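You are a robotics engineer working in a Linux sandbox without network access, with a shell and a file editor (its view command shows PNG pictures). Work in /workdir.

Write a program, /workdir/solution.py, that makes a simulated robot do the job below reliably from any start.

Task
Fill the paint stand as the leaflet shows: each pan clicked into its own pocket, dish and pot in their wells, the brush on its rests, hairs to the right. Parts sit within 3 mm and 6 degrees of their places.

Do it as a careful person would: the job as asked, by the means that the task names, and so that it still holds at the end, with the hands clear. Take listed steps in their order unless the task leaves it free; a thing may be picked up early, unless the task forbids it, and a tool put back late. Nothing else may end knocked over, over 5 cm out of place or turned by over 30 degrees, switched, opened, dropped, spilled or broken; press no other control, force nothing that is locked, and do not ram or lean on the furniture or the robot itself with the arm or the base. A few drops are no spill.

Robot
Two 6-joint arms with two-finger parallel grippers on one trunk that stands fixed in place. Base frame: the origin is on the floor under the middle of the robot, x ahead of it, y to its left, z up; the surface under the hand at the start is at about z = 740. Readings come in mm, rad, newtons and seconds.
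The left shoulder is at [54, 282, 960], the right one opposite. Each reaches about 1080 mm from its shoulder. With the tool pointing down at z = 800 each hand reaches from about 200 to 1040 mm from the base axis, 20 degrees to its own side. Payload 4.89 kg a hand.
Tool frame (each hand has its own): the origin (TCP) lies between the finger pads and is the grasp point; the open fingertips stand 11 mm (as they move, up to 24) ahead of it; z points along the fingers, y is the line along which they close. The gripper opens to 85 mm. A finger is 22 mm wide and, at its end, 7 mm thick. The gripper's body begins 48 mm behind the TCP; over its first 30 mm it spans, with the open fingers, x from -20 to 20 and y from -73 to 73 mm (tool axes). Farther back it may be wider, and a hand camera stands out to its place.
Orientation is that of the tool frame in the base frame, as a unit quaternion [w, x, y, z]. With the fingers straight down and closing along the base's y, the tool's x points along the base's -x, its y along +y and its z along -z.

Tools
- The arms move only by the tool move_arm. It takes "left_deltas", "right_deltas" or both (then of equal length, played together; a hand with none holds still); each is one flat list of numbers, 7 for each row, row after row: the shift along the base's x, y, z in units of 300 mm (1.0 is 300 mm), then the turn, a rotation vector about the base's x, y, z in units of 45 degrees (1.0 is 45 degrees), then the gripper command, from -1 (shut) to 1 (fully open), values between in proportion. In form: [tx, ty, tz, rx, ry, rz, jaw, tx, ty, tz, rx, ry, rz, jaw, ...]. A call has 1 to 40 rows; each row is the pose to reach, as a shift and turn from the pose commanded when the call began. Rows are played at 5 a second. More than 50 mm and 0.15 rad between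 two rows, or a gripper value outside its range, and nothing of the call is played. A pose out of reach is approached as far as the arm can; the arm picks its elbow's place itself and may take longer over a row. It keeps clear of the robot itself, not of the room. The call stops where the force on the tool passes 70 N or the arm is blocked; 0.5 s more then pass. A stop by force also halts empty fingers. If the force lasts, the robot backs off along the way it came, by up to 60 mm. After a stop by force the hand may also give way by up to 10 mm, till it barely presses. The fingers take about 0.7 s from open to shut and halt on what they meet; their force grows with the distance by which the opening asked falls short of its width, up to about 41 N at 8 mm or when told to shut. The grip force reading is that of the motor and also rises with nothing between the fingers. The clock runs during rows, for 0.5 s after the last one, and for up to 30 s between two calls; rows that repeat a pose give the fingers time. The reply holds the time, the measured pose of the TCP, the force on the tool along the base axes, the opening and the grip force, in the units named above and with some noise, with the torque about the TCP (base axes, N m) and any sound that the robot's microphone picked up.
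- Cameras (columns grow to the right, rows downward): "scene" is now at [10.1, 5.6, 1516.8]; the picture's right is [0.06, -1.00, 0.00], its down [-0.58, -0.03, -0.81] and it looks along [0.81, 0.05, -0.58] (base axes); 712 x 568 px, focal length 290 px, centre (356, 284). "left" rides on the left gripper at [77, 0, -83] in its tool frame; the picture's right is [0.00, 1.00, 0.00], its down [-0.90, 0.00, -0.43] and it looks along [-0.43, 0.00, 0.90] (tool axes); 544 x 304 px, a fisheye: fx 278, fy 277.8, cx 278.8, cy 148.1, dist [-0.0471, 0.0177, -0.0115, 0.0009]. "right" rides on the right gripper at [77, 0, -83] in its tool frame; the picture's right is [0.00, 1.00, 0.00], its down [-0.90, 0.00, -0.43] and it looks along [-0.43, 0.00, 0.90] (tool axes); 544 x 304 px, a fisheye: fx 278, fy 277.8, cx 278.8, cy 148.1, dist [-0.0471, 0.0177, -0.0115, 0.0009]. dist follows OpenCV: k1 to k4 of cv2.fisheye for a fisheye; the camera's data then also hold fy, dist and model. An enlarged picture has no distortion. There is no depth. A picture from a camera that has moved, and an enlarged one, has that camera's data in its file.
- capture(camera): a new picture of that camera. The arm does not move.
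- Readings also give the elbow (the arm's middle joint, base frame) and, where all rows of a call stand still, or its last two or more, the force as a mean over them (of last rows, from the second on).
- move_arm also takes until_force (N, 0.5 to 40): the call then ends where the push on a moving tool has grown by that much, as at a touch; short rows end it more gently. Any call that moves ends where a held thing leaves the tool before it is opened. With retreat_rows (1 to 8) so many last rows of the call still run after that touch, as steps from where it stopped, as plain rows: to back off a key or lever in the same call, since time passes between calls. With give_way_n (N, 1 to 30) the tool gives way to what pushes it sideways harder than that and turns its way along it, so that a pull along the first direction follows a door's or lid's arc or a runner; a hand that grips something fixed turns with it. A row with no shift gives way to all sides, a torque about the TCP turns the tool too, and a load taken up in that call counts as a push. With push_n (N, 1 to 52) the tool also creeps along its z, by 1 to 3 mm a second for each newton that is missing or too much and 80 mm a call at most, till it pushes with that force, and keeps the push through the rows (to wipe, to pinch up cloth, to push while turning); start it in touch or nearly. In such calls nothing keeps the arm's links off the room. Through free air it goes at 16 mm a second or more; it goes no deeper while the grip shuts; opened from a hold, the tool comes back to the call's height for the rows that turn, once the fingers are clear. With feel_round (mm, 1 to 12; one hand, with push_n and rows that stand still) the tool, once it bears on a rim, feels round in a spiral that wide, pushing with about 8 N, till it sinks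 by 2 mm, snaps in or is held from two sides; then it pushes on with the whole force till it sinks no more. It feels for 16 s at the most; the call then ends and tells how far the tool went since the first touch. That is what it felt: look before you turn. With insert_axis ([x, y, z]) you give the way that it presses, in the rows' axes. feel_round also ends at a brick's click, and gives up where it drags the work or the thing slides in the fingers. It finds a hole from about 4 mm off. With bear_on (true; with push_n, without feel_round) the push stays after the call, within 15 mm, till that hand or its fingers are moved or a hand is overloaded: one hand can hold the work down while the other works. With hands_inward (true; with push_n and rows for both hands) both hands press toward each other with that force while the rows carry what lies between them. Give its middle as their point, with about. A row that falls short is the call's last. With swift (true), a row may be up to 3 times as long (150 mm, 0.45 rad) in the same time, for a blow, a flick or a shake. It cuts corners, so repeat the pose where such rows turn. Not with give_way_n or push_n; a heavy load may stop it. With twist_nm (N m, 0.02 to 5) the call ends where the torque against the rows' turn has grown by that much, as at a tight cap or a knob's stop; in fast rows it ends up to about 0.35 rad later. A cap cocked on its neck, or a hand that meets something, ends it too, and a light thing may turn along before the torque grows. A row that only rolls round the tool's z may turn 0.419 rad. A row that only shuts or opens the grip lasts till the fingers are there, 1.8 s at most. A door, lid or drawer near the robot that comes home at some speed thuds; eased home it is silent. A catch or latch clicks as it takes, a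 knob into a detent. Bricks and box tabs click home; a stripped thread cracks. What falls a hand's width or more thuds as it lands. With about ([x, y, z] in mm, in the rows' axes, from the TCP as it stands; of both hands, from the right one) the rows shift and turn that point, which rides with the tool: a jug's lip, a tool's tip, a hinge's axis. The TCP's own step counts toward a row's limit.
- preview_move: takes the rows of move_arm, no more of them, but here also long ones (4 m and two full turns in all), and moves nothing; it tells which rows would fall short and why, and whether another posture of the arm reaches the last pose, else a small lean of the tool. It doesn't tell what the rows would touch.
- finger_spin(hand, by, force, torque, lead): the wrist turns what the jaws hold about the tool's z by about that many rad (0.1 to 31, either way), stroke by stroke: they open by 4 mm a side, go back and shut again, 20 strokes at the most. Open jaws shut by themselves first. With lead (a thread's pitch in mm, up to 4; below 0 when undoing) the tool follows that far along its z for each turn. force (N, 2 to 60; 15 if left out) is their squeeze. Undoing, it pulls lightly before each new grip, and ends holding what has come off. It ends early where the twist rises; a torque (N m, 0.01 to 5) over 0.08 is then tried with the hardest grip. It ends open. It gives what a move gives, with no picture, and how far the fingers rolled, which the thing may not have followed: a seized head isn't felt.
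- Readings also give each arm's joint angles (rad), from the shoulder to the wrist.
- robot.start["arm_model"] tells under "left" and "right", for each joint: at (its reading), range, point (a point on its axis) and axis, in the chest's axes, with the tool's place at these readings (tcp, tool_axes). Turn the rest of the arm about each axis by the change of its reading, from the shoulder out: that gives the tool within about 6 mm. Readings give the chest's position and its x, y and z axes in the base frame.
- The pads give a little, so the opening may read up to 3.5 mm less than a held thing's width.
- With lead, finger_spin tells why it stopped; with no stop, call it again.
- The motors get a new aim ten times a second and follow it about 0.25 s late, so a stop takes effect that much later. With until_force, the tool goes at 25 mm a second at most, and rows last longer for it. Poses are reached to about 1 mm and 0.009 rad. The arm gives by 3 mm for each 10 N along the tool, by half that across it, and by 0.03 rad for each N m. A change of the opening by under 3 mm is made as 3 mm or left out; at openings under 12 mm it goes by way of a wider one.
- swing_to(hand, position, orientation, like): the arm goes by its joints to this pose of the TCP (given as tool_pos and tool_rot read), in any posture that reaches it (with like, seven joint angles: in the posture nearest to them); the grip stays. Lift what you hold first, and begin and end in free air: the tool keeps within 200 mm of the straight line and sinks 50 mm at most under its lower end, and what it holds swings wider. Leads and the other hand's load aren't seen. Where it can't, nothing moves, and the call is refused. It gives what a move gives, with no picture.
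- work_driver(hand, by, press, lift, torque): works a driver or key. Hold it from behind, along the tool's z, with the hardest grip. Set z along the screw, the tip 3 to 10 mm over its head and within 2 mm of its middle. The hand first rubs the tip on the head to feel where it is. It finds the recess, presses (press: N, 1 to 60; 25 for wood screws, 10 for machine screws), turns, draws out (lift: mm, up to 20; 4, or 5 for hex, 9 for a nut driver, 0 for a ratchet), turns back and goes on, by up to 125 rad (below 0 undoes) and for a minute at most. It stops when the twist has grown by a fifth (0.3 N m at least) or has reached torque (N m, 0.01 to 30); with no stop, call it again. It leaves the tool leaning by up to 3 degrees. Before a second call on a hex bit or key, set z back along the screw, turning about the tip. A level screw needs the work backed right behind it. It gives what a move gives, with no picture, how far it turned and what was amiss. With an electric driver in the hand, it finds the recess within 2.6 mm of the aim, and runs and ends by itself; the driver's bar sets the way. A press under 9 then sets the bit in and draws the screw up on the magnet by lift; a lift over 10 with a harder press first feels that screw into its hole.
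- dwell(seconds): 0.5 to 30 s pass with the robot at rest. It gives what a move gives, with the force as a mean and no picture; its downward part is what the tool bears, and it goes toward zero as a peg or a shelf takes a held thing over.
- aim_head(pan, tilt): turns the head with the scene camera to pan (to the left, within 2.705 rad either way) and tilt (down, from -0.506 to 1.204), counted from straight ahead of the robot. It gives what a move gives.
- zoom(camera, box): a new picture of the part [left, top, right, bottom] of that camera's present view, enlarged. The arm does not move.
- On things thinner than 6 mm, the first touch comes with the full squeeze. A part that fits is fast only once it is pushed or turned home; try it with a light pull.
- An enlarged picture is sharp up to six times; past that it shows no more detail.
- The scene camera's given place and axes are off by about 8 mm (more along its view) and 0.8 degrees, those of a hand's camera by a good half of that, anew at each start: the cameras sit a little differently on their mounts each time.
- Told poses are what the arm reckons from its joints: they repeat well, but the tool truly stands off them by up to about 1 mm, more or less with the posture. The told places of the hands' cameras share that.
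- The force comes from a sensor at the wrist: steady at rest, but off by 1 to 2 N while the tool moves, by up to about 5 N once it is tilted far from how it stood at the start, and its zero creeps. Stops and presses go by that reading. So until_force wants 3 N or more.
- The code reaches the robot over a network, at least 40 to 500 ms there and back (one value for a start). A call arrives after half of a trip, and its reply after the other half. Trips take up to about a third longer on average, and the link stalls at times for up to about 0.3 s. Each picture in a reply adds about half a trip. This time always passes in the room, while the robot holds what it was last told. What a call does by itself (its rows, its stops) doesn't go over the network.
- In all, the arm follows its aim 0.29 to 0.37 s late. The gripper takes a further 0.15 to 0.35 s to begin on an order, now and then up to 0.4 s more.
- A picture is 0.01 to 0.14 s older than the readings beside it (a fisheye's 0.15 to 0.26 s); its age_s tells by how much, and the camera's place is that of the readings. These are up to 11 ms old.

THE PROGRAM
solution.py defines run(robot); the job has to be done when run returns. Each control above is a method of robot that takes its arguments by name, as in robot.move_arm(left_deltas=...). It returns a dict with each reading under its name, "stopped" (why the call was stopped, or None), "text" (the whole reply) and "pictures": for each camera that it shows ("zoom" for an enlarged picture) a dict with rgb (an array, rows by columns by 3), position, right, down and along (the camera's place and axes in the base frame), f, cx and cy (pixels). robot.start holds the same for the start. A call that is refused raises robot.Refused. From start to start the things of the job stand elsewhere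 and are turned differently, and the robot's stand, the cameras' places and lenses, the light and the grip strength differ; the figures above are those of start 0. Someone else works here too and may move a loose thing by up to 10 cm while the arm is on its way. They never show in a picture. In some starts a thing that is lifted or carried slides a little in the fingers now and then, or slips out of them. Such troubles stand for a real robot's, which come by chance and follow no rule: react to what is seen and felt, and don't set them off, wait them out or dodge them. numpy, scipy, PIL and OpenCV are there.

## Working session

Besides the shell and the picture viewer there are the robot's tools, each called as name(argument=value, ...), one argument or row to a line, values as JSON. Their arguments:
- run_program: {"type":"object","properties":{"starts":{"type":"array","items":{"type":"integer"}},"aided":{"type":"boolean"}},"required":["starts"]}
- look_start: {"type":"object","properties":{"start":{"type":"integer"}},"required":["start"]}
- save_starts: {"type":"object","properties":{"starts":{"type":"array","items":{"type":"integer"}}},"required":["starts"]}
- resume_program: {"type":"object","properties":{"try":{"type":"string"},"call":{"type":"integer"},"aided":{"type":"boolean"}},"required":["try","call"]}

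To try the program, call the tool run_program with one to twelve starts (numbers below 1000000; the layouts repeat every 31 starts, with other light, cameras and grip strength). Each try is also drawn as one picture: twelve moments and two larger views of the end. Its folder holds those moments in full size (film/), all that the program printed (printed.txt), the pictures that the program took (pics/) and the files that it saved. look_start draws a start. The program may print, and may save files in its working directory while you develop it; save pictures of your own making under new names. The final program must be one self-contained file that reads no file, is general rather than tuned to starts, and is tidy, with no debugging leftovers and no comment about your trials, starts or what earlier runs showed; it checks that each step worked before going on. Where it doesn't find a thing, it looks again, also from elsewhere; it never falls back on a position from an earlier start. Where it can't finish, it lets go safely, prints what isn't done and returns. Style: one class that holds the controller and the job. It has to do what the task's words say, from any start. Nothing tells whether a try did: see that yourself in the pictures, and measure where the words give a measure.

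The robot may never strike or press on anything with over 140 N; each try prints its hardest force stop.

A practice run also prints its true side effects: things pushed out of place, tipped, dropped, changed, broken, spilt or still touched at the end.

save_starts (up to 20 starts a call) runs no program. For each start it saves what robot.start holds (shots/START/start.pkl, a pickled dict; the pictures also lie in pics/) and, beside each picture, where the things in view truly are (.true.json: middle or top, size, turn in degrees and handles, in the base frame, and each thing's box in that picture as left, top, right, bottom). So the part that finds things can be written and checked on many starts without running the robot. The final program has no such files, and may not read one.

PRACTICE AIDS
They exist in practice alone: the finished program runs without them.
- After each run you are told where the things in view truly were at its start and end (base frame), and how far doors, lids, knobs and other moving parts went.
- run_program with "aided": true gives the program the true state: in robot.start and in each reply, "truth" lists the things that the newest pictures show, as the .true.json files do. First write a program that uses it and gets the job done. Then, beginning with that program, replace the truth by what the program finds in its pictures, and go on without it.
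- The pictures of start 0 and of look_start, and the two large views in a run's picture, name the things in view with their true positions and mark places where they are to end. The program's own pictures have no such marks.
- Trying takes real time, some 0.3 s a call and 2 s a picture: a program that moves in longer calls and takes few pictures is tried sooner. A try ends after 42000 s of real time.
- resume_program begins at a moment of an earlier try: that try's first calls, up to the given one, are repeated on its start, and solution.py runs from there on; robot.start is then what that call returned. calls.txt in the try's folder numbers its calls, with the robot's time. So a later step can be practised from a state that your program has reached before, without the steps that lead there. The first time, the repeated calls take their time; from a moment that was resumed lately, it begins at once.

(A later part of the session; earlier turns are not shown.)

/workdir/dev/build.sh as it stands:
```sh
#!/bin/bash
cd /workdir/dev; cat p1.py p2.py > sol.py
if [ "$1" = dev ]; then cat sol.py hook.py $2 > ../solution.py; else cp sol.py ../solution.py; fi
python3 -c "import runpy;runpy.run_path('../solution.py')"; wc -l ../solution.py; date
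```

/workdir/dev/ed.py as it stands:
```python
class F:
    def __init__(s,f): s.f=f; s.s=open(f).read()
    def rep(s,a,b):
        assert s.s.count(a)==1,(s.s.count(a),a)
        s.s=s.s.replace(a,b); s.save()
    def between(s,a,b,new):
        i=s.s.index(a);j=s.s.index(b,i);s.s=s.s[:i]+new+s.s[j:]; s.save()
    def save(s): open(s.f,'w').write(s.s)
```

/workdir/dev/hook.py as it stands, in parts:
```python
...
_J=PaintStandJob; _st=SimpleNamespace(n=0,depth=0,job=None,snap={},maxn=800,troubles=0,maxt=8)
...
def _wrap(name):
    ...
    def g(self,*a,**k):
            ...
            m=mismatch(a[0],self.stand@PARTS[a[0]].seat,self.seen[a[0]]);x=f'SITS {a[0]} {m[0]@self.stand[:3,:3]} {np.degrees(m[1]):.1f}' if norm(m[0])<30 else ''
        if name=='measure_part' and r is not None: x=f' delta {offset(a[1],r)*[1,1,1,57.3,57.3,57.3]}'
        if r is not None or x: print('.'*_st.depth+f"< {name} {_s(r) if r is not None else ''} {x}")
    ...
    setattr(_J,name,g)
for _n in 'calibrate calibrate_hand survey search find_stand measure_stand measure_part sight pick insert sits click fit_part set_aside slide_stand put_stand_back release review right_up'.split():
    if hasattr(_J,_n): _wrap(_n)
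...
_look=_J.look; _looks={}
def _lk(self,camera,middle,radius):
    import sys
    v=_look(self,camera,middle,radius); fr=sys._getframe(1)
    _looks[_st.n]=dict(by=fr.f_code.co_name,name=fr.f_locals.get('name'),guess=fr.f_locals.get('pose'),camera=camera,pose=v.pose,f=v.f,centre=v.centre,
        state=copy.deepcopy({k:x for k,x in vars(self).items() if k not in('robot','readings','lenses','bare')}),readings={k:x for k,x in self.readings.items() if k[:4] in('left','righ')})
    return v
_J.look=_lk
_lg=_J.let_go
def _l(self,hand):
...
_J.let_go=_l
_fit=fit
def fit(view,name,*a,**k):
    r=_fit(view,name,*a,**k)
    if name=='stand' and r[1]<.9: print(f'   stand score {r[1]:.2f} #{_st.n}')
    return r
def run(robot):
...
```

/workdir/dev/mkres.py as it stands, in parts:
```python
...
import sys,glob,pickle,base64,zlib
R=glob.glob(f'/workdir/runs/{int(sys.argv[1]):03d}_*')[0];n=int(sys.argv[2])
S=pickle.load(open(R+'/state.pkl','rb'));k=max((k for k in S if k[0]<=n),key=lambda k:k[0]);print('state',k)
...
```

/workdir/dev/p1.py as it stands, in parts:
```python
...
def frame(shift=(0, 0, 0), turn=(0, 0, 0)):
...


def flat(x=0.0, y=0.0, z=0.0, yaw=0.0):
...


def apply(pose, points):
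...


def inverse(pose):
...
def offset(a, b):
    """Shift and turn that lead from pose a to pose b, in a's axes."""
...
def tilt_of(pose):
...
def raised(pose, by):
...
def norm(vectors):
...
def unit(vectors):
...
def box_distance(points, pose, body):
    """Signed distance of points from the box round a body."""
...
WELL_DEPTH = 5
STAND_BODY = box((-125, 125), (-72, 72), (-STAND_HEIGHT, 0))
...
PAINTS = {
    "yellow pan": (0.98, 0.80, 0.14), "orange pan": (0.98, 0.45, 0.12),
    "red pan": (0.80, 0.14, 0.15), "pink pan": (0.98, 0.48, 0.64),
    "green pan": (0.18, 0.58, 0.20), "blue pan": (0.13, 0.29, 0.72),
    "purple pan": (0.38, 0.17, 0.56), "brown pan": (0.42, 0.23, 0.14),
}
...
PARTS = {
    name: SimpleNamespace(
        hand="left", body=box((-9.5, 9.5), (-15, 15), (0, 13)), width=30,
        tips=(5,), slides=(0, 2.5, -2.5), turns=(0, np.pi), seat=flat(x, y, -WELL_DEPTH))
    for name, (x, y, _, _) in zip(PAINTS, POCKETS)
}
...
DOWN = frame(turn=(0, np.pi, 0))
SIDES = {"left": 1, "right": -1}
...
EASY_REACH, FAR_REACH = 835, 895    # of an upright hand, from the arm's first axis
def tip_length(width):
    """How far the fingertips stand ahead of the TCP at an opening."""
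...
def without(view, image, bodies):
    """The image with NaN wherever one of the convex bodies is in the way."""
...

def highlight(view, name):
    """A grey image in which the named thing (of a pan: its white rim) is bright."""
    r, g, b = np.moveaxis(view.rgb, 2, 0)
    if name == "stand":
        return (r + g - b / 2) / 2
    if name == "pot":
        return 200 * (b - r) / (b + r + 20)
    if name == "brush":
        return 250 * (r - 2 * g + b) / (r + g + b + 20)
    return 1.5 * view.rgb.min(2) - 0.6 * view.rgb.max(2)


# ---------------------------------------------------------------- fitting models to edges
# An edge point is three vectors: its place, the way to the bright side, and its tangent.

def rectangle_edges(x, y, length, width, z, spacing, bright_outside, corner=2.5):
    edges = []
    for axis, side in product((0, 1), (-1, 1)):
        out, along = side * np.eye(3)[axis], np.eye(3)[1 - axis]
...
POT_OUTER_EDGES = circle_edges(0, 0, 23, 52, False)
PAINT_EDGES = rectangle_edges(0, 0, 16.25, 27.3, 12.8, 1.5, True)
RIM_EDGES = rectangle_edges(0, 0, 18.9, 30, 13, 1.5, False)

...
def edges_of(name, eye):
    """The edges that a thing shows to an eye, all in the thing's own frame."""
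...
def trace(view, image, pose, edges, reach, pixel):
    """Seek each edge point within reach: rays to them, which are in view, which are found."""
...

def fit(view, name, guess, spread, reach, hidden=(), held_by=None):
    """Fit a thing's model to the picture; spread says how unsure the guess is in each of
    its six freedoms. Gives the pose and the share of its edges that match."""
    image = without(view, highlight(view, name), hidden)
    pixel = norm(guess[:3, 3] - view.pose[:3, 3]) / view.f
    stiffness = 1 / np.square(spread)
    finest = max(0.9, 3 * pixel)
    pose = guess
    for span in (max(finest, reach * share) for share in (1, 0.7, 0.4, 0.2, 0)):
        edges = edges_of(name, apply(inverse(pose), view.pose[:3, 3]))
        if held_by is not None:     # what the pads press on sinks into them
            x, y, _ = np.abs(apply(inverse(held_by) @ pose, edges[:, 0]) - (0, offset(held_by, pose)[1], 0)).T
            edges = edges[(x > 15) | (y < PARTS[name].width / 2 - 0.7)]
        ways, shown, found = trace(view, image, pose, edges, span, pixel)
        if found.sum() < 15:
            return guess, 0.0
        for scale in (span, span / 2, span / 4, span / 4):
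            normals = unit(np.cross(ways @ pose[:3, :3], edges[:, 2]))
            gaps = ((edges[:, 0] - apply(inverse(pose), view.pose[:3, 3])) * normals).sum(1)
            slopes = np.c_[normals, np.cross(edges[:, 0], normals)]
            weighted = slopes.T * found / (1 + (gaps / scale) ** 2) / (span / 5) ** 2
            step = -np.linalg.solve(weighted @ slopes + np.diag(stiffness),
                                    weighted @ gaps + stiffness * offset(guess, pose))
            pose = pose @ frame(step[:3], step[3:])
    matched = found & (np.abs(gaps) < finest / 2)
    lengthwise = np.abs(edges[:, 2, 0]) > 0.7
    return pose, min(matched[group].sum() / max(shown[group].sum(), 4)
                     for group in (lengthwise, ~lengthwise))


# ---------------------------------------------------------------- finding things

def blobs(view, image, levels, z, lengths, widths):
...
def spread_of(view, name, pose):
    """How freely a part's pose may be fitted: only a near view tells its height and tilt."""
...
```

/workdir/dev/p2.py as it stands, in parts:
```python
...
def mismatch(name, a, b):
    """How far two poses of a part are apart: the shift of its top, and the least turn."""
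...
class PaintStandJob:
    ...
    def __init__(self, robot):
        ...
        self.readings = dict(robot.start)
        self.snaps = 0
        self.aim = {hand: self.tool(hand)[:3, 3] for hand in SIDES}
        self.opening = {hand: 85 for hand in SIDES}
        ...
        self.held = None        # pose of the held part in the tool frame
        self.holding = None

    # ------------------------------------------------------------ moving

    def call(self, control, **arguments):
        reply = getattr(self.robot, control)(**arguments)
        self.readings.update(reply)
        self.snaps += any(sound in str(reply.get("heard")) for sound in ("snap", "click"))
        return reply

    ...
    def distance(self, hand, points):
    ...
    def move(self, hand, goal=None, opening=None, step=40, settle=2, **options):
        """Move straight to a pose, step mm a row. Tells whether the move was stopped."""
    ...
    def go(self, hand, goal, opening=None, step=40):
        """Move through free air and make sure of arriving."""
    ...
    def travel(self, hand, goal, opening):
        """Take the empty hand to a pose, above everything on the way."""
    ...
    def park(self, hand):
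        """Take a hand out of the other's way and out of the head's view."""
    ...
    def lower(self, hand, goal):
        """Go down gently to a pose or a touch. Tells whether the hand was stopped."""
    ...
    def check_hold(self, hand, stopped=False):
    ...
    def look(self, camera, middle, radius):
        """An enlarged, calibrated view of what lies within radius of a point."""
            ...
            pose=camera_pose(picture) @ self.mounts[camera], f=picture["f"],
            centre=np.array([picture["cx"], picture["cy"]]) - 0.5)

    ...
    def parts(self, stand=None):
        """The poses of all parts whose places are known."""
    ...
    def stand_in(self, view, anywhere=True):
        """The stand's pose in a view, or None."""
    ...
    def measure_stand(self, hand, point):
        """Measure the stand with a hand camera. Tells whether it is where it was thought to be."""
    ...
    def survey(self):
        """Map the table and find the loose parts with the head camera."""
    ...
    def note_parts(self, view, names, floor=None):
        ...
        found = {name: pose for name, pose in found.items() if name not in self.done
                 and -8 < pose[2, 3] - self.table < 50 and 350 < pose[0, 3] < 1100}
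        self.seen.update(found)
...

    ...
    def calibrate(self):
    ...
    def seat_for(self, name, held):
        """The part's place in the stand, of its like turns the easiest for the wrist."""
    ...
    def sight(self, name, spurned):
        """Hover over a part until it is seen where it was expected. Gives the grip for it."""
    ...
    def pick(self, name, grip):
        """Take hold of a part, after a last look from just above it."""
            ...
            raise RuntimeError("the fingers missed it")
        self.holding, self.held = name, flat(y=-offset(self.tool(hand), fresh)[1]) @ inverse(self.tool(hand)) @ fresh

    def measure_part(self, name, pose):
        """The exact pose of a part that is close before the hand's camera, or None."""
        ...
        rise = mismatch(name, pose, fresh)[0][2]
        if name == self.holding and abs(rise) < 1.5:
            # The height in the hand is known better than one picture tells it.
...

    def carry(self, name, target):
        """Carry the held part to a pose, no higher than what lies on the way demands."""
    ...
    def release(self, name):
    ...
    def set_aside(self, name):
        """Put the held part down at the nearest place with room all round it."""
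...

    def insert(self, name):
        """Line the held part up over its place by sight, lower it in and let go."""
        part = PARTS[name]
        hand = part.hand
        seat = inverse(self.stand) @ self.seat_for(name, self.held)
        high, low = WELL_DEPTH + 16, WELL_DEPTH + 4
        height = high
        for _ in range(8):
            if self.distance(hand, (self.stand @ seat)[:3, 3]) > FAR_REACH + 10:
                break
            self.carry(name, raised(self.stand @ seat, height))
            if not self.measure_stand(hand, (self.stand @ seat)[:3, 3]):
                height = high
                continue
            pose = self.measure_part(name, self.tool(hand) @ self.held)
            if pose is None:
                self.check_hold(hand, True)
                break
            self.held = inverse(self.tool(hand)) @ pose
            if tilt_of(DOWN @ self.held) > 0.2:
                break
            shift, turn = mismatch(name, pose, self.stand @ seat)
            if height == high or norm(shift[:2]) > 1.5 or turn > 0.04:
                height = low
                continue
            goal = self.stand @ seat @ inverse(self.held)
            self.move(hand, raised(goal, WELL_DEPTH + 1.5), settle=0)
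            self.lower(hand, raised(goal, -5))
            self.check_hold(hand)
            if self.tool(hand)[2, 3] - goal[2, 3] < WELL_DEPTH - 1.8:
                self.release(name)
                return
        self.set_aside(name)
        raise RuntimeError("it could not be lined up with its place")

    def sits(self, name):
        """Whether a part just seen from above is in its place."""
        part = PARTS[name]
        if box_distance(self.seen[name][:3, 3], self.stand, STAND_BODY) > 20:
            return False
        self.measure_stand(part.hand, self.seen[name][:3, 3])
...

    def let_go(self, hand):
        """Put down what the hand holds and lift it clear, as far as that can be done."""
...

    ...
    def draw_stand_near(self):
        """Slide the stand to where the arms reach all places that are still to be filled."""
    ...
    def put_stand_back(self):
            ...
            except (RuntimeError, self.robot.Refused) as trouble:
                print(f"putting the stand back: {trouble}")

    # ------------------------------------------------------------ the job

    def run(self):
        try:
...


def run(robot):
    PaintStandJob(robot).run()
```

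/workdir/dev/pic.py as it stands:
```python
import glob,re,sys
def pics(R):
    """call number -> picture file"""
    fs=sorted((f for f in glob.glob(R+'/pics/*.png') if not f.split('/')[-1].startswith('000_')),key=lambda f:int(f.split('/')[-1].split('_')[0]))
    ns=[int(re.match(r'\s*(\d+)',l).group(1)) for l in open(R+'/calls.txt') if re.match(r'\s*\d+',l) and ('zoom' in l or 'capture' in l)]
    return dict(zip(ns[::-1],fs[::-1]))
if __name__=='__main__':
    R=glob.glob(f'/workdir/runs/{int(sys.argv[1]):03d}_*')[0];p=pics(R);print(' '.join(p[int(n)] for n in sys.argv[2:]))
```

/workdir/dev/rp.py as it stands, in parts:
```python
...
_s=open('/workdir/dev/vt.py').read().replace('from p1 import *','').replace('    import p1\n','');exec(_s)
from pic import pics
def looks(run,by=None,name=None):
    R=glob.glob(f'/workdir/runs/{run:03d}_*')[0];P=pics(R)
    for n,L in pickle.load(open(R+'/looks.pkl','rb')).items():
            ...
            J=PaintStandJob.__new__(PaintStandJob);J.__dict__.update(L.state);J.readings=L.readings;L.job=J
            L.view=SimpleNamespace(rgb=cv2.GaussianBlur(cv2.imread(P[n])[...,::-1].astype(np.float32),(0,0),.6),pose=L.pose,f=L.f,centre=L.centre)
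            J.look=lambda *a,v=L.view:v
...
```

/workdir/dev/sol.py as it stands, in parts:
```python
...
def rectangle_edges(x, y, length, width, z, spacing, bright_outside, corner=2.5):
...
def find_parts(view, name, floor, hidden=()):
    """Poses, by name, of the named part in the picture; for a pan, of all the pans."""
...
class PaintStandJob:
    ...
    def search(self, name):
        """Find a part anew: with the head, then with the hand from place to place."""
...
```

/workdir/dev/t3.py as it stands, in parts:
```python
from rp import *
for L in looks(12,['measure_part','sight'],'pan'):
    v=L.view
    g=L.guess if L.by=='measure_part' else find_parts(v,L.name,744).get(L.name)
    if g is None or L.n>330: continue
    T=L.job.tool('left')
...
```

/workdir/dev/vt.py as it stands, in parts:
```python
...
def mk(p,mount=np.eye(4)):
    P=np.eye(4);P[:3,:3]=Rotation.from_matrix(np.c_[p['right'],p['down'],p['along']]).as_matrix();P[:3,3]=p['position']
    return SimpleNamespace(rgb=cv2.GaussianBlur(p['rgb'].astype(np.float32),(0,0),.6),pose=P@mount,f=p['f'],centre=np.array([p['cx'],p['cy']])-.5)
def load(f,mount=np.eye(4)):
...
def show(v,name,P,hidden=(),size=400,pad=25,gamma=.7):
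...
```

View /workdir/dev/a.png

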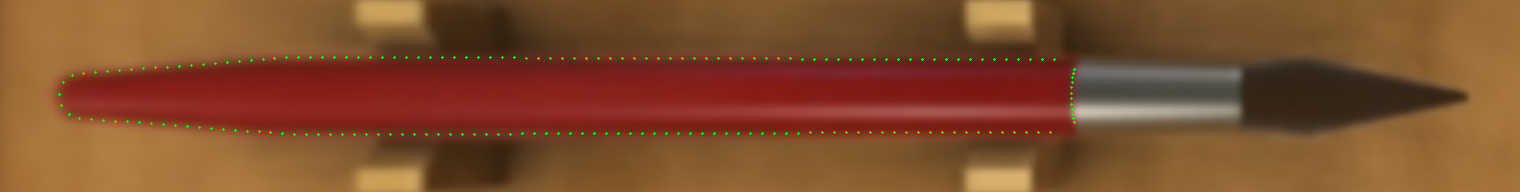

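```bash
cd /workdir/dev && python3 - <<'E'
from ed import F
f=F('p1.py')
f.between('def fit(view','# ---------------------------------------------------------------- finding things','''def fit(view, name, guess, spread, reach, hidden=(), held_by=None):
    """Fit a thing's model to the picture; spread says how unsure the guess is in each of
    its six freedoms. Gives the pose and the share of its edges that match."""
    image = without(view, highlight(view, name), hidden)
    pixel = norm(guess[:3, 3] - view.pose[:3, 3]) / view.f
    stiffness = 1 / np.square([*spread, 0.1])
    finest = max(0.9, 3 * pixel)
    pose, bloom = guess, 0.0        # blur moves all edges alike toward their dark side
    for span in (max(finest, reach * share) for share in (1, 0.7, 0.4, 0.2, 0)):
        edges = edges_of(name, apply(inverse(pose), view.pose[:3, 3]))
        if held_by is not None:     # what the pads press on sinks into them
            x, y, _ = apply(inverse(held_by) @ pose, edges[:, 0]).T
            edges = edges[(abs(x) > 15) | (abs(y - offset(held_by, pose)[1]) < PARTS[name].width / 2 - 0.7)]
        ways, shown, found = trace(view, image, pose, edges, span, pixel)
        if found.sum() < 15:
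            return guess, 0.0
        for scale in (span, span / 2, span / 4, span / 4):
            normals = unit(np.cross(ways @ pose[:3, :3], edges[:, 2]))
            eye = apply(inverse(pose), view.pose[:3, 3])
            gaps = ((edges[:, 0] - bloom * edges[:, 1] - eye) * normals).sum(1)
            slopes = np.c_[normals, np.cross(edges[:, 0], normals), -(edges[:, 1] * normals).sum(1)]
            weighted = slopes.T * found / (1 + (gaps / scale) ** 2) / (span / 5) ** 2
            step = -np.linalg.solve(weighted @ slopes + np.diag(stiffness),
                                    weighted @ gaps + stiffness * np.r_[offset(guess, pose), bloom])
            pose, bloom = pose @ frame(step[:3], step[3:6]), bloom + step[6]
    matched = found & (np.abs(gaps) < finest / 2)
    lengthwise = np.abs(edges[:, 2, 0]) > 0.7
    return pose, min(matched[group].sum() / max(shown[group].sum(), 4)
                     for group in (lengthwise, ~lengthwise))


''')
f.between('def highlight(view','# ---------------------------------------------------------------- fitting','''def highlight(view, name):
    """A grey image in which the named thing (of a pan: its white rim) is bright."""
    kind = name if name in ("stand", "pot", "brush") else "white"
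    if kind not in view.greys:
        r, g, b = np.moveaxis(view.rgb, 2, 0)
        if kind == "stand":
            grey = (r + g - b / 2) / 2
        elif kind == "pot":
            grey = 200 * (b - r) / (b + r + 20)
        elif kind == "brush":
            grey = 250 * (r - 2 * g + b) / (r + g + b + 20)
        else:
            grey = 1.5 * view.rgb.min(2) - 0.6 * view.rgb.max(2)
        view.greys[kind] = grey
    return view.greys[kind]


''')
f=F('vt.py');f.rep("pose=P@mount,f=p['f'],","pose=P@mount,greys={},f=p['f'],")
f=F('rp.py');f.rep("pose=L.pose,f=L.f,","pose=L.pose,greys={},f=L.f,")
f=F('p2.py')
f.rep('''            centre=np.array([picture["cx"], picture["cy"]]) - 0.5)''','''            centre=np.array([picture["cx"], picture["cy"]]) - 0.5, greys={})''')
f.rep("abs(rise) < 1.5:","abs(rise) < 0.8:")
f.rep("350 < pose[0, 3] < 1100","350 < pose[0, 3] < 1060")
f.rep('''        self.snaps = 0
''','')
f.rep('''        self.holding = None

    # ---''','''        self.holding = None
        self.current = None     # the part that is being worked on
        self.clicked = set()
        self.mishaps = 0

    # ---''')
f.rep('''        self.snaps += any(sound in str(reply.get("heard")) for sound in ("snap", "click"))
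''','''        if any(sound in str(reply.get("heard")) for sound in ("snap", "click")):
            self.clicked.add(self.current)
''')
f.rep('''        self.holding, self.held = name, flat(y=-offset(self.tool(hand), fresh)[1]) @ inverse(self.tool(hand)) @ fresh
''','''        self.holding, self.held = name, inverse(self.tool(hand)) @ fresh
        self.held[1, 3] = 0
''')
f.between('    def insert(self','    def let_go','''    def insert(self, name):
        """Line the held part up over its place by sight, lower it in and let go."""
        part = PARTS[name]
        hand = part.hand
        seat = inverse(self.stand) @ self.seat_for(name, self.held)
        for _ in range(6):
            if self.distance(hand, (self.stand @ seat)[:3, 3]) > FAR_REACH + 10:
                break
            self.carry(name, raised(self.stand @ seat, 19))
            self.clicked.discard(name)
            if not self.measure_stand(hand, (self.stand @ seat)[:3, 3]):
                continue
            pose = self.measure_part(name, self.tool(hand) @ self.held)
            if pose is None:
                self.check_hold(hand, True)
                break
            self.check_hold(hand)
            self.held = inverse(self.tool(hand)) @ pose
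            if tilt_of(DOWN @ self.held) > 0.2:
                break
            shift, turn = mismatch(name, pose, self.stand @ seat)
            if norm(shift[:2]) < 4 and turn < 0.06 and self.sink(name, self.stand @ seat):
                self.release(name)
                return
        self.set_aside(name)
        raise RuntimeError("it could not be lined up with its place")

    def sink(self, name, seat):
        """Lower the held part, feeling for the hole if it meets its edge. Tells whether it went in."""
        hand = PARTS[name].hand
        goal = seat @ inverse(self.held)
        self.go(hand, raised(goal, WELL_DEPTH + 5))
        stopped = self.lower(hand, raised(goal, -5))
        self.check_hold(hand)
        if name != "brush" and 2.7 < self.tool(hand)[2, 3] - goal[2, 3] < WELL_DEPTH + 2:
            self.move(hand, settle=5, push_n=10, feel_round=3)
            self.check_hold(hand)
        return stopped and self.tool(hand)[2, 3] - goal[2, 3] <= 2.7

    def sits(self, name):
        """Whether a part just seen from above is in its place."""
        part = PARTS[name]
        if not self.lies_on_stand(name):
            return False
        self.measure_stand(part.hand, self.seen[name][:3, 3])
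        shift, turn = mismatch(name, self.stand @ part.seat, self.seen[name])
        if name == "brush":
            return norm(shift[:2]) < 1.8 and turn < 0.03
        return norm(shift[:2]) < 2 and shift[2] < (3 if name in PAINTS else 1.8) and turn < 0.09

    def lies_on_stand(self, name):
        return name in self.seen and box_distance(self.seen[name][:3, 3], self.stand, STAND_BODY) < 20

    def click(self, name):
        """Press on a pan that sits in its pocket until it is heard to snap home."""
        hand, opening = PARTS[name].hand, 14
        press = inverse(self.stand) @ raised(self.seat_for(name, DOWN), 13 + tip_length(opening)) @ DOWN
        self.travel(hand, raised(self.stand @ press, 9), opening)
        if not self.measure_stand(hand, self.seen[name][:3, 3]):
            raise RuntimeError("the stand has moved")
        tool = self.stand @ press
        if self.lower(hand, raised(tool, -4)) and self.tool(hand)[2, 3] - tool[2, 3] < 4:
            for force in (30, 40, 50):
                if name not in self.clicked:
                    self.move(hand, settle=7, push_n=force, give_way_n=3)
        self.go(hand, raised(self.tool(hand), 30), step=10)
        if name not in self.clicked:
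            raise RuntimeError("it did not click")

    def fit_part(self, name):
        """Get one part into its place, trying again after a mishap."""
        hand = PARTS[name].hand
        self.current, spurned = name, []
        for attempt in range(14):
            try:
                if attempt > 1 or not self.lies_on_stand(name):
                    self.draw_stand_near()
                self.park("left" if hand == "right" else "right")
                grip = self.sight(name, spurned)
                if self.sits(name):
                    if name in PAINTS and name not in self.clicked:
                        self.click(name)
                    self.done.append(name)
                    del self.seen[name]
                    return
                spurned.append(grip.tool)
                self.pick(name, grip)
                spurned.pop()
                if grip.proper:
                    self.insert(name)
                else:
                    self.set_aside(name)
            except (RuntimeError, self.robot.Refused) as trouble:
                self.recover(f"{name}: {trouble}")

    def recover(self, trouble):
        print(trouble)
        for hand in SIDES:
            self.let_go(hand)
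        self.mishaps += 1
        if self.mishaps > 30:
            raise RuntimeError("too much has gone wrong")

''')
f.rep('''                print(f"putting the stand back: {trouble}")
''','''                self.recover(f"putting the stand back: {trouble}")
''')
f.between('    def run(self):','def run(robot)','''    def review(self):
        """Look the stand over with the head camera; what is in doubt no longer counts as done."""
        view = self.look("scene", self.stand[:3, 3], 190)
        stand = self.stand_in(view)
        if stand is not None:
            self.stand = stand
        poses = self.parts()
        for name in list(self.done):
            hidden = [apply(poses[other], PARTS[other].body) for other in ("dish", "pot", "brush")
                      if other in poses and other != name
                      and norm(poses[other][:2, 3]) < norm(poses[name][:2, 3]) + 40]
            pose, score = fit(view, name, poses[name], spread_of(view, name, poses[name]), 3, hidden)
            shift, turn = mismatch(name, poses[name], pose)
            if score < 0.6 or norm(shift) > 2.2 or turn > 0.08:
                self.done.remove(name)
                self.seen[name] = poses[name]

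    def run(self):
        try:
            self.calibrate()
            self.survey()
            for rounds_left in (2, 1, 0):
                for name in PARTS:
                    if name not in self.done:
                        self.fit_part(name)
                self.put_stand_back()
                if rounds_left:
                    self.review()
                if len(self.done) == len(PARTS):
                    break
        except (RuntimeError, self.robot.Refused) as trouble:
            print(f"Stopping: {trouble}")
            for hand in SIDES:
                self.let_go(hand)
        missing = [name for name in PARTS if name not in self.done]
        print("Not done: " + ", ".join(missing) if missing else "The stand is filled.")


''')
f=F('hook.py')
f.between("_lg=_J.let_go","_fit=fit","""_rc=_J.recover
def _l(self,t):
    print('TROUBLE',f'#{_st.n}',end=' ');_st.troubles+=1
    if _st.troubles>_st.maxt: raise SystemError(t+' dev: too many troubles')
    return _rc(self,t)
_J.recover=_l
_cal=_J.calibrate
def _cl(self):
    _cal(self); v=_look(self,'scene',(1120,self.stand[1,3],870),260); cv2.imwrite('leaflet.png',v.rgb[...,::-1])
_J.calibrate=_cl
""")
f.rep("    if name=='stand' and r[1]<.9: print(f'   stand score {r[1]:.2f} #{_st.n}')\n","""    import sys
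    by=sys._getframe(1).f_code.co_name
    if name=='stand' and .55<r[1]<.85 or by=='measure_part' and r[1]<.85: print(f'   {name} score {r[1]:.2f} #{_st.n}')
    if by=='review': m=mismatch(name,a[0],r[0]); print(f'REVIEW {name} s{r[1]:.2f} {m[0]} {np.degrees(m[1]):.1f}')
""")
f.rep("        if name=='measure_part' and r","        if name=='sink': x=f' SINK {a[0]} {offset(a[1]@inverse(self.held),self.tool(PARTS[a[0]].hand))[:3]}'\n        if name=='measure_part' and r")
f.rep("pick insert sits","pick insert sink sits")
E
python3 t5.py | tail -8; python3 t3.py | awk 'NR%3==0'; python3 t1.py 2>&1 | cut -c1-100; ./build.sh dev
```

```text
blue pan [1.32 0.04 2.08] 15.4
blue pan [ 0.3  -0.23  0.95] 1.4
purple pan [ 1.23 -0.08  1.65] 21.3
purple pan [ 0.21 -0.18  0.98] 1.5
brown pan [ 0.04 -0.02  1.19] 1.3
[ 766.44 -319.99  758.44] yaw -94.4 tilt 0.0
[ 766.42 -320.19  759.  ] yaw -94.4 tilt 0.0 1.0
[ 77.49  -0.2  168.53]
75 yellow measu 25.2 s1.00 z743.9 t0.4 [ 0.38 -0.38 33.06]
89 yellow measu 35.9 s1.00 z744.3 t0.7 [ 0.86  0.34 41.93]
101 yellow measu 30.0 s1.00 z761.6 t0.4 [ 1.57  0.93 27.22]
125 yellow sight 36.8 s1.00 z739.8 t1.4 [  1.71   1.47 100.69]
131 yellow measu 30.0 s1.00 z738.9 t0.6 [-0.08  1.64 27.84]
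155 yellow sight 36.8 s1.00 z753.0 t1.5 [-0.49  0.93 87.59]
189 orange sight 36.8 s1.00 z753.5 t1.5 [ 0.67  0.1  86.67]
241 pink p measu 30.0 s1.00 z773.4 t0.5 [ 1.9   1.22 28.65]
257 pink p measu 30.4 s1.00 z753.1 t0.7 [ 1.2   0.93 28.22]
291 pink p sight 36.8 s1.00 z753.4 t1.5 [-0.47 -0.24 87.22]
325 green  sight 36.8 s1.00 z753.5 t1.5 [ 1.84 -0.47 87.03]
0.3760185241699219
0.18 {'orange pan': [793.0, 335.0], 'red pan': [898.0, 239.0], 'yellow pan': [818.0, 170.0], 'blue p
0.24 {'yellow pan': [818.0, 169.0], 'red pan': [898.0, 239.0], 'blue pan': [895.0, 170.0], 'pink pan
0.15 {'pink pan': [1112.0, -234.0], 'dish': [868.0, -295.0], 'pot': [866.0, -396.0], 'brush': [755.0
0.31 {'orange pan': [794.0, 335.0], 'yellow pan': [818.0, 169.0], 'red pan': [898.0, 239.0], 'blue p
0.25 {'yellow pan': [1129.0, -159.0], 'orange pan': [1126.0, -185.0], 'pink pan': [1110.0, 1.0], 'di
1283 ../solution.py
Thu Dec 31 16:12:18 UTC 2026
```

```bash
cd /workdir/dev && cat > t6.py <<'E'
import rp,sys
from rp import *
D=[]
for run in map(int,sys.argv[1:]):
  for L in looks(run,['measure_part','sight'],'pan'):
    v=L.view
    if L.job.holding: continue
    g=L.guess if L.by=='measure_part' else find_parts(v,L.name,744).get(L.name)
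    w=L.job.readings['left_grip_width']
    if g is None or tilt_of(g)>.1 or w<22: continue
    D.append((v,L.name,g,L.job.tool('left') if 28<w<31 else None,min((740,744,753.3),key=lambda z:abs(z-1-g[2,3])),L.by))
D=D[::1][:48]
for a,b,zp,rx,ry,zr in ((16.25,27.3,12.8,18.9,30,13),(16.3,27.3,13,19,30,12.6),(16.3,27.3,13,19,30,12.4),(16.2,27.3,13,18.8,30,12.7),(16.1,27.3,13,18.7,30,12.7),(16.2,27.3,13,18.7,30,12.8)):
    rp.PAINT_EDGES=rectangle_edges(0,0,a,b,zp,1.5,True);rp.RIM_EDGES=rectangle_edges(0,0,rx,ry,zr,1.5,False)
    o={}
    for v,n,g,h,z,by in D:
        P,s=fit(v,n,g,(10,10,12,.2,.2,.2),3,held_by=h);w=unit((v.pose-P)[:2,3])
        o.setdefault('held' if h is not None else by[:4],[]).append((P[2,3]-z,np.degrees(P[:2,2]@w)))
    print((a,b,zp,rx,ry,zr),*[f'{k} {np.mean(x,0)}+-{np.std(x,0)}' for k,x in o.items()])
E
python3 t6.py 12
```

```text
(16.25, 27.3, 12.8, 18.9, 30, 13) sigh [-0.09 -1.34]+-[0.19 0.27] meas [ 0.23 -0.76]+-[1.11 0.23] held [-1.17 -0.28]+-[0.13 0.22]
(16.3, 27.3, 13, 19, 30, 12.6) sigh [-0.09 -0.29]+-[0.19 0.28] meas [0.28 0.39]+-[1.12 0.24] held [0.12 0.38]+-[0.13 0.22]
(16.3, 27.3, 13, 19, 30, 12.4) sigh [-0.01  0.21]+-[0.19 0.25] meas [0.37 0.86]+-[1.11 0.23] held [0.61 0.69]+-[0.13 0.22]
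(16.2, 27.3, 13, 18.8, 30, 12.7) sigh [-0.05  0.29]+-[0.31 0.31] meas [0.32 0.66]+-[1.11 0.38] held [-0.01  0.76]+-[0.13 0.22]
(16.1, 27.3, 13, 18.7, 30, 12.7) sigh [0.02 0.9 ]+-[0.51 0.55] meas [0.38 1.04]+-[1.14 0.61] held [-0.04  1.22]+-[0.13 0.23]
(16.2, 27.3, 13, 18.7, 30, 12.8) sigh [-0.07  0.29]+-[0.42 0.38] meas [0.29 0.57]+-[1.12 0.44] held [-0.11  0.7 ]+-[0.13 0.23]
```

```bash
cd /workdir/dev && sed -i 's/rectangle_edges(0, 0, 16.25, 27.3, 12.8,/rectangle_edges(0, 0, 16.3, 27.3, 13,/; s/rectangle_edges(0, 0, 18.9, 30, 13,/rectangle_edges(0, 0, 19, 30, 12.6,/' p1.py && ./build.sh dev
cat > sm.sh <<'E'
#!/bin/bash
# summary of runs
for n in "$@"; do R=$(ls -d /workdir/runs/$(printf %03d $n)_*); echo "== $R"
python3 - $R <<'P'
import sys,re
t=open(sys.argv[1]+'/printed.txt').read()
print('clicks',re.findall(r"'push_n': (\d+).*'snap'",t),'feel',t.count('feel_round'),'aside',re.findall(r'> set_aside\((\w+).*?(#\d+)',t),'search',re.findall(r'> search\((\w+).*?(#\d+)',t),'slides',t.count('> slide_stand'))
for l in t.splitlines():
    if re.search(r'^(TROUBLE|Not done|The stand|Stopping|while|dev:|Trace|\w*Error)|False SITS|score|sink False',l) or ('heard' in l and 'snap' not in l): print(' ',l.strip()[:170])
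r=re.findall(r'REVIEW (\w+).* s([\d.]+) \[(.*)\] ([\d.]+)',t)
print('  review',' '.join(f"{n[:3]}:{s}/{sum(float(x)**2 for x in v.split())**.5:.1f}/{a}" for n,s,v,a in r if float(s)<.85 or sum(float(x)**2 for x in v.split())>1.5 or float(a)>2.5),'n',len(r))
P
done
E
chmod +x sm.sh
```

```text
1283 ../solution.py
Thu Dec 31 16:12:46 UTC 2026
```

run_program(
  starts=[1,2,3,4],
)

```text
start 1: the program ran to its end; ended at 639 s after 413 calls; force stops 0; side effects: none; picture: runs/014_start1/film.png
truly, at the start (base frame, mm): wooden paint stand middle [853.0, -3.0, 754.0], turned -13.0 degrees; enamel mixing dish middle [877.0, -270.0, 753.0], turned -97.0 degrees; enamel water pot middle [863.0, -369.0, 770.0], turned -101.0 degrees; red mop brush middle [759.0, -301.0, 759.0], turned -101.0 degrees; yellow paint pan middle [845.0, 182.0, 750.0], turned -90.0 degrees; orange paint pan middle [757.0, 323.0, 750.0], turned 2.0 degrees; red paint pan middle [911.0, 240.0, 750.0], turned -87.0 degrees; pink paint pan middle [801.0, 152.0, 750.0], turned 83.0 degrees; green paint pan middle [867.0, 328.0, 750.0], turned 89.0 degrees; blue paint pan middle [942.0, 178.0, 750.0], turned -11.0 degrees; purple paint pan middle [823.0, 247.0, 750.0], turned -156.0 degrees; brown paint pan middle [911.0, 298.0, 750.0], turned -95.0 degrees; water pot tray middle [833.0, -313.0, 750.0], turned -101.0 degrees
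truly, at the end (base frame, mm): wooden paint stand middle [712.0, -72.0, 754.0], turned -13.0 degrees; enamel mixing dish middle [745.0, -62.0, 761.0], turned -13.0 degrees; enamel water pot middle [811.0, -60.0, 778.0], turned -83.0 degrees; red mop brush middle [700.0, -127.0, 767.0], turned -13.0 degrees; yellow paint pan middle [620.0, -8.0, 759.0], turned -13.0 degrees; orange paint pan middle [645.0, -13.0, 759.0], turned -12.0 degrees; red paint pan middle [670.0, -19.0, 759.0], turned -13.0 degrees; pink paint pan middle [696.0, -25.0, 759.0], turned 167.0 degrees; green paint pan middle [608.0, -60.0, 759.0], turned -13.0 degrees; blue paint pan middle [633.0, -66.0, 759.0], turned -13.0 degrees; purple paint pan middle [659.0, -72.0, 759.0], turned 168.0 degrees; brown paint pan middle [684.0, -77.0, 759.0], turned 167.0 degrees; yellow t-shirt middle [829.0, 562.0, 778.0], its own corners (two of the hem, then the upper outer ends) [[772.0, 566.0, 745.0], [810.0, 560.0, 745.0], [854.0, 466.0, 745.0], [782.0, 641.0, 745.0]], the middle of its top edge [924.0, 555.0, 745.0], 20% lying open; plywood shirt bin middle [830.0, 555.0, 765.0], turned -90.0 degrees; water pot tray middle [834.0, -313.0, 750.0], turned -101.0 degrees

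start 2: the program ran to its end; ended at 1423 s after 795 calls; force stops 0; side effects: none; picture: runs/014_start2/film.png
truly, at the start (base frame, mm): wooden paint stand middle [862.0, 96.0, 754.0], turned -178.0 degrees; enamel mixing dish middle [924.0, -191.0, 753.0], turned -90.0 degrees; enamel water pot middle [922.0, -291.0, 770.0], turned -94.0 degrees; red mop brush middle [810.0, -235.0, 759.0], turned -94.0 degrees; yellow paint pan middle [879.0, 311.0, 750.0], turned -44.0 degrees; orange paint pan middle [811.0, 362.0, 750.0], turned -144.0 degrees; red paint pan middle [926.0, 338.0, 750.0], turned -62.0 degrees; pink paint pan middle [835.0, 264.0, 750.0], turned -78.0 degrees; green paint pan middle [881.0, 389.0, 750.0], turned -73.0 degrees; blue paint pan middle [981.0, 286.0, 750.0], turned 97.0 degrees; purple paint pan middle [825.0, 321.0, 750.0], turned -86.0 degrees; brown paint pan middle [926.0, 404.0, 750.0], turned 133.0 degrees; paint pan tray middle [890.0, 332.0, 746.0], turned -80.0 degrees
truly, at the end (base frame, mm): wooden paint stand middle [692.0, 70.0, 754.0], turned -178.0 degrees; enamel mixing dish middle [663.0, 51.0, 761.0], turned 2.0 degrees; enamel water pot middle [699.0, 190.0, 766.0], turned -50.0 degrees; red mop brush middle [810.0, -235.0, 759.0], turned -94.0 degrees; yellow paint pan middle [798.0, 31.0, 759.0], turned 2.0 degrees; orange paint pan middle [772.0, 30.0, 759.0], turned -177.0 degrees; red paint pan middle [746.0, 29.0, 759.0], turned 2.0 degrees; pink paint pan middle [720.0, 28.0, 759.0], turned 3.0 degrees; green paint pan middle [796.0, 85.0, 759.0], turned 2.0 degrees; blue paint pan middle [770.0, 84.0, 759.0], turned -178.0 degrees; purple paint pan middle [744.0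, 83.0, 759.0], turned 2.0 degrees; brown paint pan middle [718.0, 82.0, 759.0], turned -178.0 degrees; paint pan tray middle [890.0, 332.0, 746.0], turned -80.0 degrees

start 3: the program ran to its end; ended at 677 s after 394 calls; force stops 0; side effects: none; picture: runs/014_start3/film.png
truly, at the start (base frame, mm): wooden paint stand middle [853.0, -44.0, 754.0], turned -87.0 degrees; enamel mixing dish middle [858.0, -291.0, 753.0], turned -82.0 degrees; enamel water pot middle [869.0, -390.0, 770.0], turned -86.0 degrees; red mop brush middle [751.0, -349.0, 759.0], turned -86.0 degrees; yellow paint pan middle [837.0, 202.0, 750.0], turned -2.0 degrees; orange paint pan middle [805.0, 300.0, 750.0], turned -101.0 degrees; red paint pan middle [867.0, 249.0, 750.0], turned -167.0 degrees; pink paint pan middle [752.0, 183.0, 750.0], turned -49.0 degrees; green paint pan middle [852.0, 302.0, 750.0], turned -95.0 degrees; blue paint pan middle [919.0, 202.0, 750.0], turned -74.0 degrees; purple paint pan middle [775.0, 260.0, 750.0], turned -108.0 degrees; brown paint pan middle [916.0, 288.0, 750.0], turned -107.0 degrees; water pot tray middle [826.0, -343.0, 750.0], turned -86.0 degrees
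truly, at the end (base frame, mm): wooden paint stand middle [852.0, -42.0, 754.0], turned -87.0 degrees; enamel mixing dish middle [872.0, -72.0, 761.0], turned -87.0 degrees; enamel water pot middle [891.0, -134.0, 778.0], turned -65.0 degrees; red mop brush middle [796.0, -46.0, 767.0], turned -87.0 degrees; yellow paint pan middle [889.0, 65.0, 759.0], turned -87.0 degrees; orange paint pan middle [891.0, 39.0, 759.0], turned 94.0 degrees; red paint pan middle [892.0, 13.0, 759.0], turned 93.0 degrees; pink paint pan middle [893.0, -13.0, 759.0], turned -87.0 degrees; green paint pan middle [835.0, 62.0, 759.0], turned 93.0 degrees; blue paint pan middle [837.0, 36.0, 759.0], turned -87.0 degrees; purple paint pan middle [838.0, 10.0, 759.0], turned 93.0 degrees; brown paint pan middle [840.0, -16.0, 759.0], turned 93.0 degrees; yellow t-shirt middle [829.0, 562.0, 778.0], its own corners (two of the hem, then the upper outer ends) [[772.0, 566.0, 745.0], [810.0, 560.0, 745.0], [854.0, 466.0, 745.0], [782.0, 641.0, 745.0]], the middle of its top edge [924.0, 555.0, 745.0], 20% lying open; water pot tray middle [826.0, -343.0, 750.0], turned -86.0 degrees; plywood shirt bin middle [830.0, 555.0, 765.0], turned -90.0 degrees

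start 4: the program ran to its end; ended at 655 s after 412 calls; force stops 0; side effects: none; picture: runs/014_start4/film.png
truly, at the start (base frame, mm): wooden paint stand middle [883.0, 23.0, 754.0], turned 4.0 degrees; enamel mixing dish middle [886.0, -260.0, 753.0], turned -93.0 degrees; enamel water pot middle [878.0, -360.0, 770.0], turned -97.0 degrees; red mop brush middle [770.0, -297.0, 759.0], turned -97.0 degrees; yellow paint pan middle [869.0, 185.0, 750.0], turned 78.0 degrees; orange paint pan middle [797.0, 279.0, 750.0], turned -154.0 degrees; red paint pan middle [919.0, 241.0, 750.0], turned -88.0 degrees; pink paint pan middle [759.0, 183.0, 750.0], turned 95.0 degrees; green paint pan middle [879.0, 314.0, 750.0], turned 5.0 degrees; blue paint pan middle [917.0, 183.0, 750.0], turned -86.0 degrees; purple paint pan middle [843.0, 263.0, 750.0], turned -43.0 degrees; brown paint pan middle [946.0, 307.0, 750.0], turned -177.0 degrees; paint pan tray middle [853.0, 242.0, 746.0], turned -91.0 degrees; water pot tray middle [844.0, -305.0, 750.0], turned -97.0 degrees; yellow t-shirt middle [829.0, 562.0, 778.0], its own corners (two of the hem, then the upper outer ends) [[772.0, 566.0, 745.0], [810.0, 560.0, 745.0], [854.0, 466.0, 745.0], [782.0, 641.0, 745.0]], the middle of its top edge [924.0, 555.0, 745.0], 20% lying open
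truly, at the end (base frame, mm): wooden paint stand middle [700.0, -61.0, 754.0], turned 4.0 degrees; enamel mixing dish middle [728.0, -42.0, 761.0], turned 5.0 degrees; enamel water pot middle [791.0, -21.0, 778.0], turned -72.0 degrees; red mop brush middle [705.0, -117.0, 767.0], turned 4.0 degrees; yellow paint pan middle [593.0, -26.0, 759.0], turned 4.0 degrees; orange paint pan middle [619.0, -24.0, 759.0], turned -176.0 degrees; red paint pan middle [645.0, -22.0, 759.0], turned 4.0 degrees; pink paint pan middle [671.0, -20.0, 759.0], turned -176.0 degrees; green paint pan middle [597.0, -80.0, 759.0], turned 5.0 degrees; blue paint pan middle [623.0, -78.0, 759.0], turned 4.0 degrees; purple paint pan middle [649.0, -76.0, 759.0], turned 4.0 degrees; brown paint pan middle [675.0, -74.0, 759.0], turned -176.0 degrees; yellow t-shirt middle [829.0, 562.0, 778.0], its own corners (two of the hem, then the upper outer ends) [[772.0, 566.0, 745.0], [810.0, 560.0, 745.0], [854.0, 466.0, 745.0], [782.0, 641.0, 745.0]], the middle of its top edge [924.0, 555.0, 745.0], 20% lying open; plywood shirt bin middle [830.0, 555.0, 765.0], turned -90.0 degrees; water pot tray middle [844.0, -305.0, 750.0], turned -97.0 degrees
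```

```bash
cd /workdir; dev/sm.sh 14 15 16 17
```

```text
== /workdir/runs/014_start1
/workdir/runs/014_start2
/workdir/runs/014_start3
/workdir/runs/014_start4
clicks ['40', '30', '30', '30', '40', '40', '30', '30'] feel 0 aside [('orange', '#102'), ('pink', '#165'), ('blue', '#230')] search [] slides 4
  TROUBLE #386 putting the stand back: the stand has moved
  TROUBLE #399 putting the stand back: the stand has moved
  TROUBLE #412 putting the stand back: the stand has moved
  The stand is filled.
  review  n 11
== 
== 
== ls: cannot access '/workdir/runs/015_*': No such file or directory
Traceback (most recent call last):
  File "<stdin>", line 2, in <module>
IndexError: list index out of range
ls: cannot access '/workdir/runs/016_*': No such file or directory
Traceback (most recent call last):
  File "<stdin>", line 2, in <module>
IndexError: list index out of range
ls: cannot access '/workdir/runs/017_*': No such file or directory
Traceback (most recent call last):
  File "<stdin>", line 2, in <module>
IndexError: list index out of range
```

```bash
cd /workdir/dev && python3 - <<'E'
from ed import F
f=F('sm.sh');f.rep('''for n in "$@"; do R=$(ls -d /workdir/runs/$(printf %03d $n)_*); echo "== $R"''','''for R in $(ls -dv /workdir/runs/$(printf %03d $1)_start${2:-*}); do echo "== $(basename $R)"''')
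f=F('pic.py');f.rep("def pics(R):","def folder(s):\n    a=str(s).split('/');return glob.glob(f\"/workdir/runs/{int(a[0]):03d}_start{a[1] if a[1:] else '*'}\")[0]\ndef pics(R):");f.rep("R=glob.glob(f'/workdir/runs/{int(sys.argv[1]):03d}_*')[0]","R=folder(sys.argv[1])")
f=F('rp.py');f.rep("import pics","import pics,folder");f.rep("R=glob.glob(f'/workdir/runs/{run:03d}_*')[0]","R=folder(run)")
f=F('mkres.py');f.rep("R=glob.glob(f'/workdir/runs/{int(sys.argv[1]):03d}_*')[0]","from pic import folder\nR=folder(sys.argv[1])")
E
cat > lg.py <<'E'
"""lg.py run/start from to : compact log between call numbers"""
import sys,re
from pic import folder
n=0
for l in open(folder(sys.argv[1])+'/printed.txt'):
    m=re.search(r'#(\d+)',l)
    if m: n=int(m.group(1))
    if int(sys.argv[2])<=n<=int(sys.argv[3]) and l.strip() and not re.search(r'> (measure|sits|find_stand|sink)|sits False *$|REVIEW',l):
        l=re.sub(r' +',' ',l.rstrip()).replace("{'until_force': 5}",'u5');l=re.sub(r'(> pick\(\w+).*\)',r'\1)',l)
        print(l[:400 if '< survey' in l else 150]+(f' #{n+1}' if '< measure' in l else ''))
E
./sm.sh 14 '[234]'; python3 lg.py 14/1 376 390
```

```text
== 014_start2
clicks ['30', '30', '30', '30', '40', '30', '30', '40'] feel 0 aside [('blue', '#203'), ('pot', '#334'), ('pot', '#424'), ('pot', '#484'), ('pot', '#548'), ('pot', '#610'), ('pot', '#670'), ('pot', '#730'), ('pot', '#788')] search [] slides 2
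  orange pan score 0.11 #100
  stand score 0.70 #329
  TROUBLE #341 pot: it could not be lined up with its place
  stand score 0.72 #357
  TROUBLE #357 pot: the stand has moved
  stand score 0.56 #380
  stand score 0.62 #390
  stand score 0.57 #390
  stand score 0.56 #410
  TROUBLE #431 pot: it could not be lined up with its place
  stand score 0.76 #445
  stand score 0.67 #448
  ..< sink False  SINK pot [ -0.88   0.19 -13.3 ]
  ..< sink False  SINK pot [ -1.34  -0.79 -10.73]
  ..< sink False  SINK pot [ -2.08   0.54 -11.16]
  stand score 0.76 #472
  ..< sink False  SINK pot [ -1.55   0.08 -13.27]
  ..< sink False  SINK pot [ -1.79  -0.02 -13.23]
  TROUBLE #492 pot: it could not be lined up with its place
  ..< sink False  SINK pot [ -0.56   0.07 -13.12]
  ..< sink False  SINK pot [ -1.61  -0.29 -13.  ]
  ..< sink False  SINK pot [ -0.87   0.11 -12.61]
  ..< sink False  SINK pot [ -1.45  -0.1  -12.68]
  ..< sink False  SINK pot [ -0.98  -0.21 -13.01]
  ..< sink False  SINK pot [ -0.87  -0.55 -12.89]
  TROUBLE #555 pot: it could not be lined up with its place
  ..< sink False  SINK pot [ -0.4    0.06 -12.88]
  ..< sink False  SINK pot [ -0.77  -0.13 -12.5 ]
  ..< sink False  SINK pot [-1.31  0.01 -8.43]
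  ..< sink False  SINK pot [ -0.54  -0.15 -12.48]
  ..< sink False  SINK pot [ -0.75   0.21 -13.4 ]
  ..< sink False  SINK pot [ -0.25  -0.37 -13.07]
  TROUBLE #617 pot: it could not be lined up with its place
  stand score 0.73 #628
  ..< sink False  SINK pot [ -0.82  -0.34 -12.92]
  stand score 0.81 #635
  ..< sink False  SINK pot [ -0.39  -0.21 -12.64]
  stand score 0.81 #642
  ..< sink False  SINK pot [ -1.95   0.15 -12.55]
  stand score 0.75 #650
  ..< sink False  SINK pot [ -1.2    0.5  -13.53]
  stand score 0.69 #657
  ..< sink False  SINK pot [ -0.61   0.42 -12.77]
  stand score 0.81 #665
  ..< sink False  SINK pot [ -0.99   0.75 -13.18]
  TROUBLE #678 pot: it could not be lined up with its place
  ..< sink False  SINK pot [ -0.83   0.28 -12.52]
  ..< sink False  SINK pot [ -0.64   0.57 -10.51]
  ..< sink False  SINK pot [ -0.67  -0.41 -13.17]
  ..< sink False  SINK pot [ -0.47  -0.26 -12.99]
  ..< sink False  SINK pot [ -0.72  -0.03 -13.2 ]
  ..< sink False  SINK pot [ -0.64  -0.25 -12.39]
  TROUBLE #737 pot: it could not be lined up with its place
  ..< sink False  SINK pot [ -0.23   0.22 -12.73]
  ..< sink False  SINK pot [ -0.72  -0.45 -13.05]
  ..< sink False  SINK pot [ -0.44   0.12 -12.62]
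  ..< sink False  SINK pot [ -0.77  -0.37 -12.46]
  ..< sink False  SINK pot [ -1.25   0.39 -12.06]
  ..< sink False  SINK pot [ -1.59  -0.12 -11.84]
  TROUBLE #795 pot: it could not be lined up with its place dev: too many troubles
  review  n 0
== 014_start3
clicks ['30', '30', '30', '40', '40', '30', '40', '30'] feel 0 aside [('pink', '#142'), ('blue', '#210')] search [] slides 2
  TROUBLE #56 yellow pan: the stand has moved
  The stand is filled.
  review dis:1.00/1.8/0.0 n 11
== 014_start4
clicks ['40', '30', '30', '30', '40', '30', '40', '40'] feel 1 aside [('pink', '#152')] search [] slides 4
  TROUBLE #169 pink pan: it slipped out of the fingers
  .< sits False SITS pink pan [3.39 3.32 4.96] 0.5
  stand score 0.68 #376
  stand score 0.58 #376
  TROUBLE #379 putting the stand back: the stand has moved
  TROUBLE #395 putting the stand back: the stand has moved
  stand score 0.68 #408
  TROUBLE #411 putting the stand back: the stand has moved
  The stand is filled.
  review  n 11
.> slide_stand([854.47 0.32 756.2 ] y-13.0 t0.1) #379 t594.9
...< find_stand stand [712.6 -72.77 756.79] y-12.6 t0.0
..< measure_stand False stand [712.6 -72.77 756.79] y-12.6 t0.0 #384
TROUBLE #386 putting the stand back: the stand has moved
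.> survey() #386 t609.3
..< find_stand stand [712.54 -72.78 756.84] y-12.6 t0.0
```

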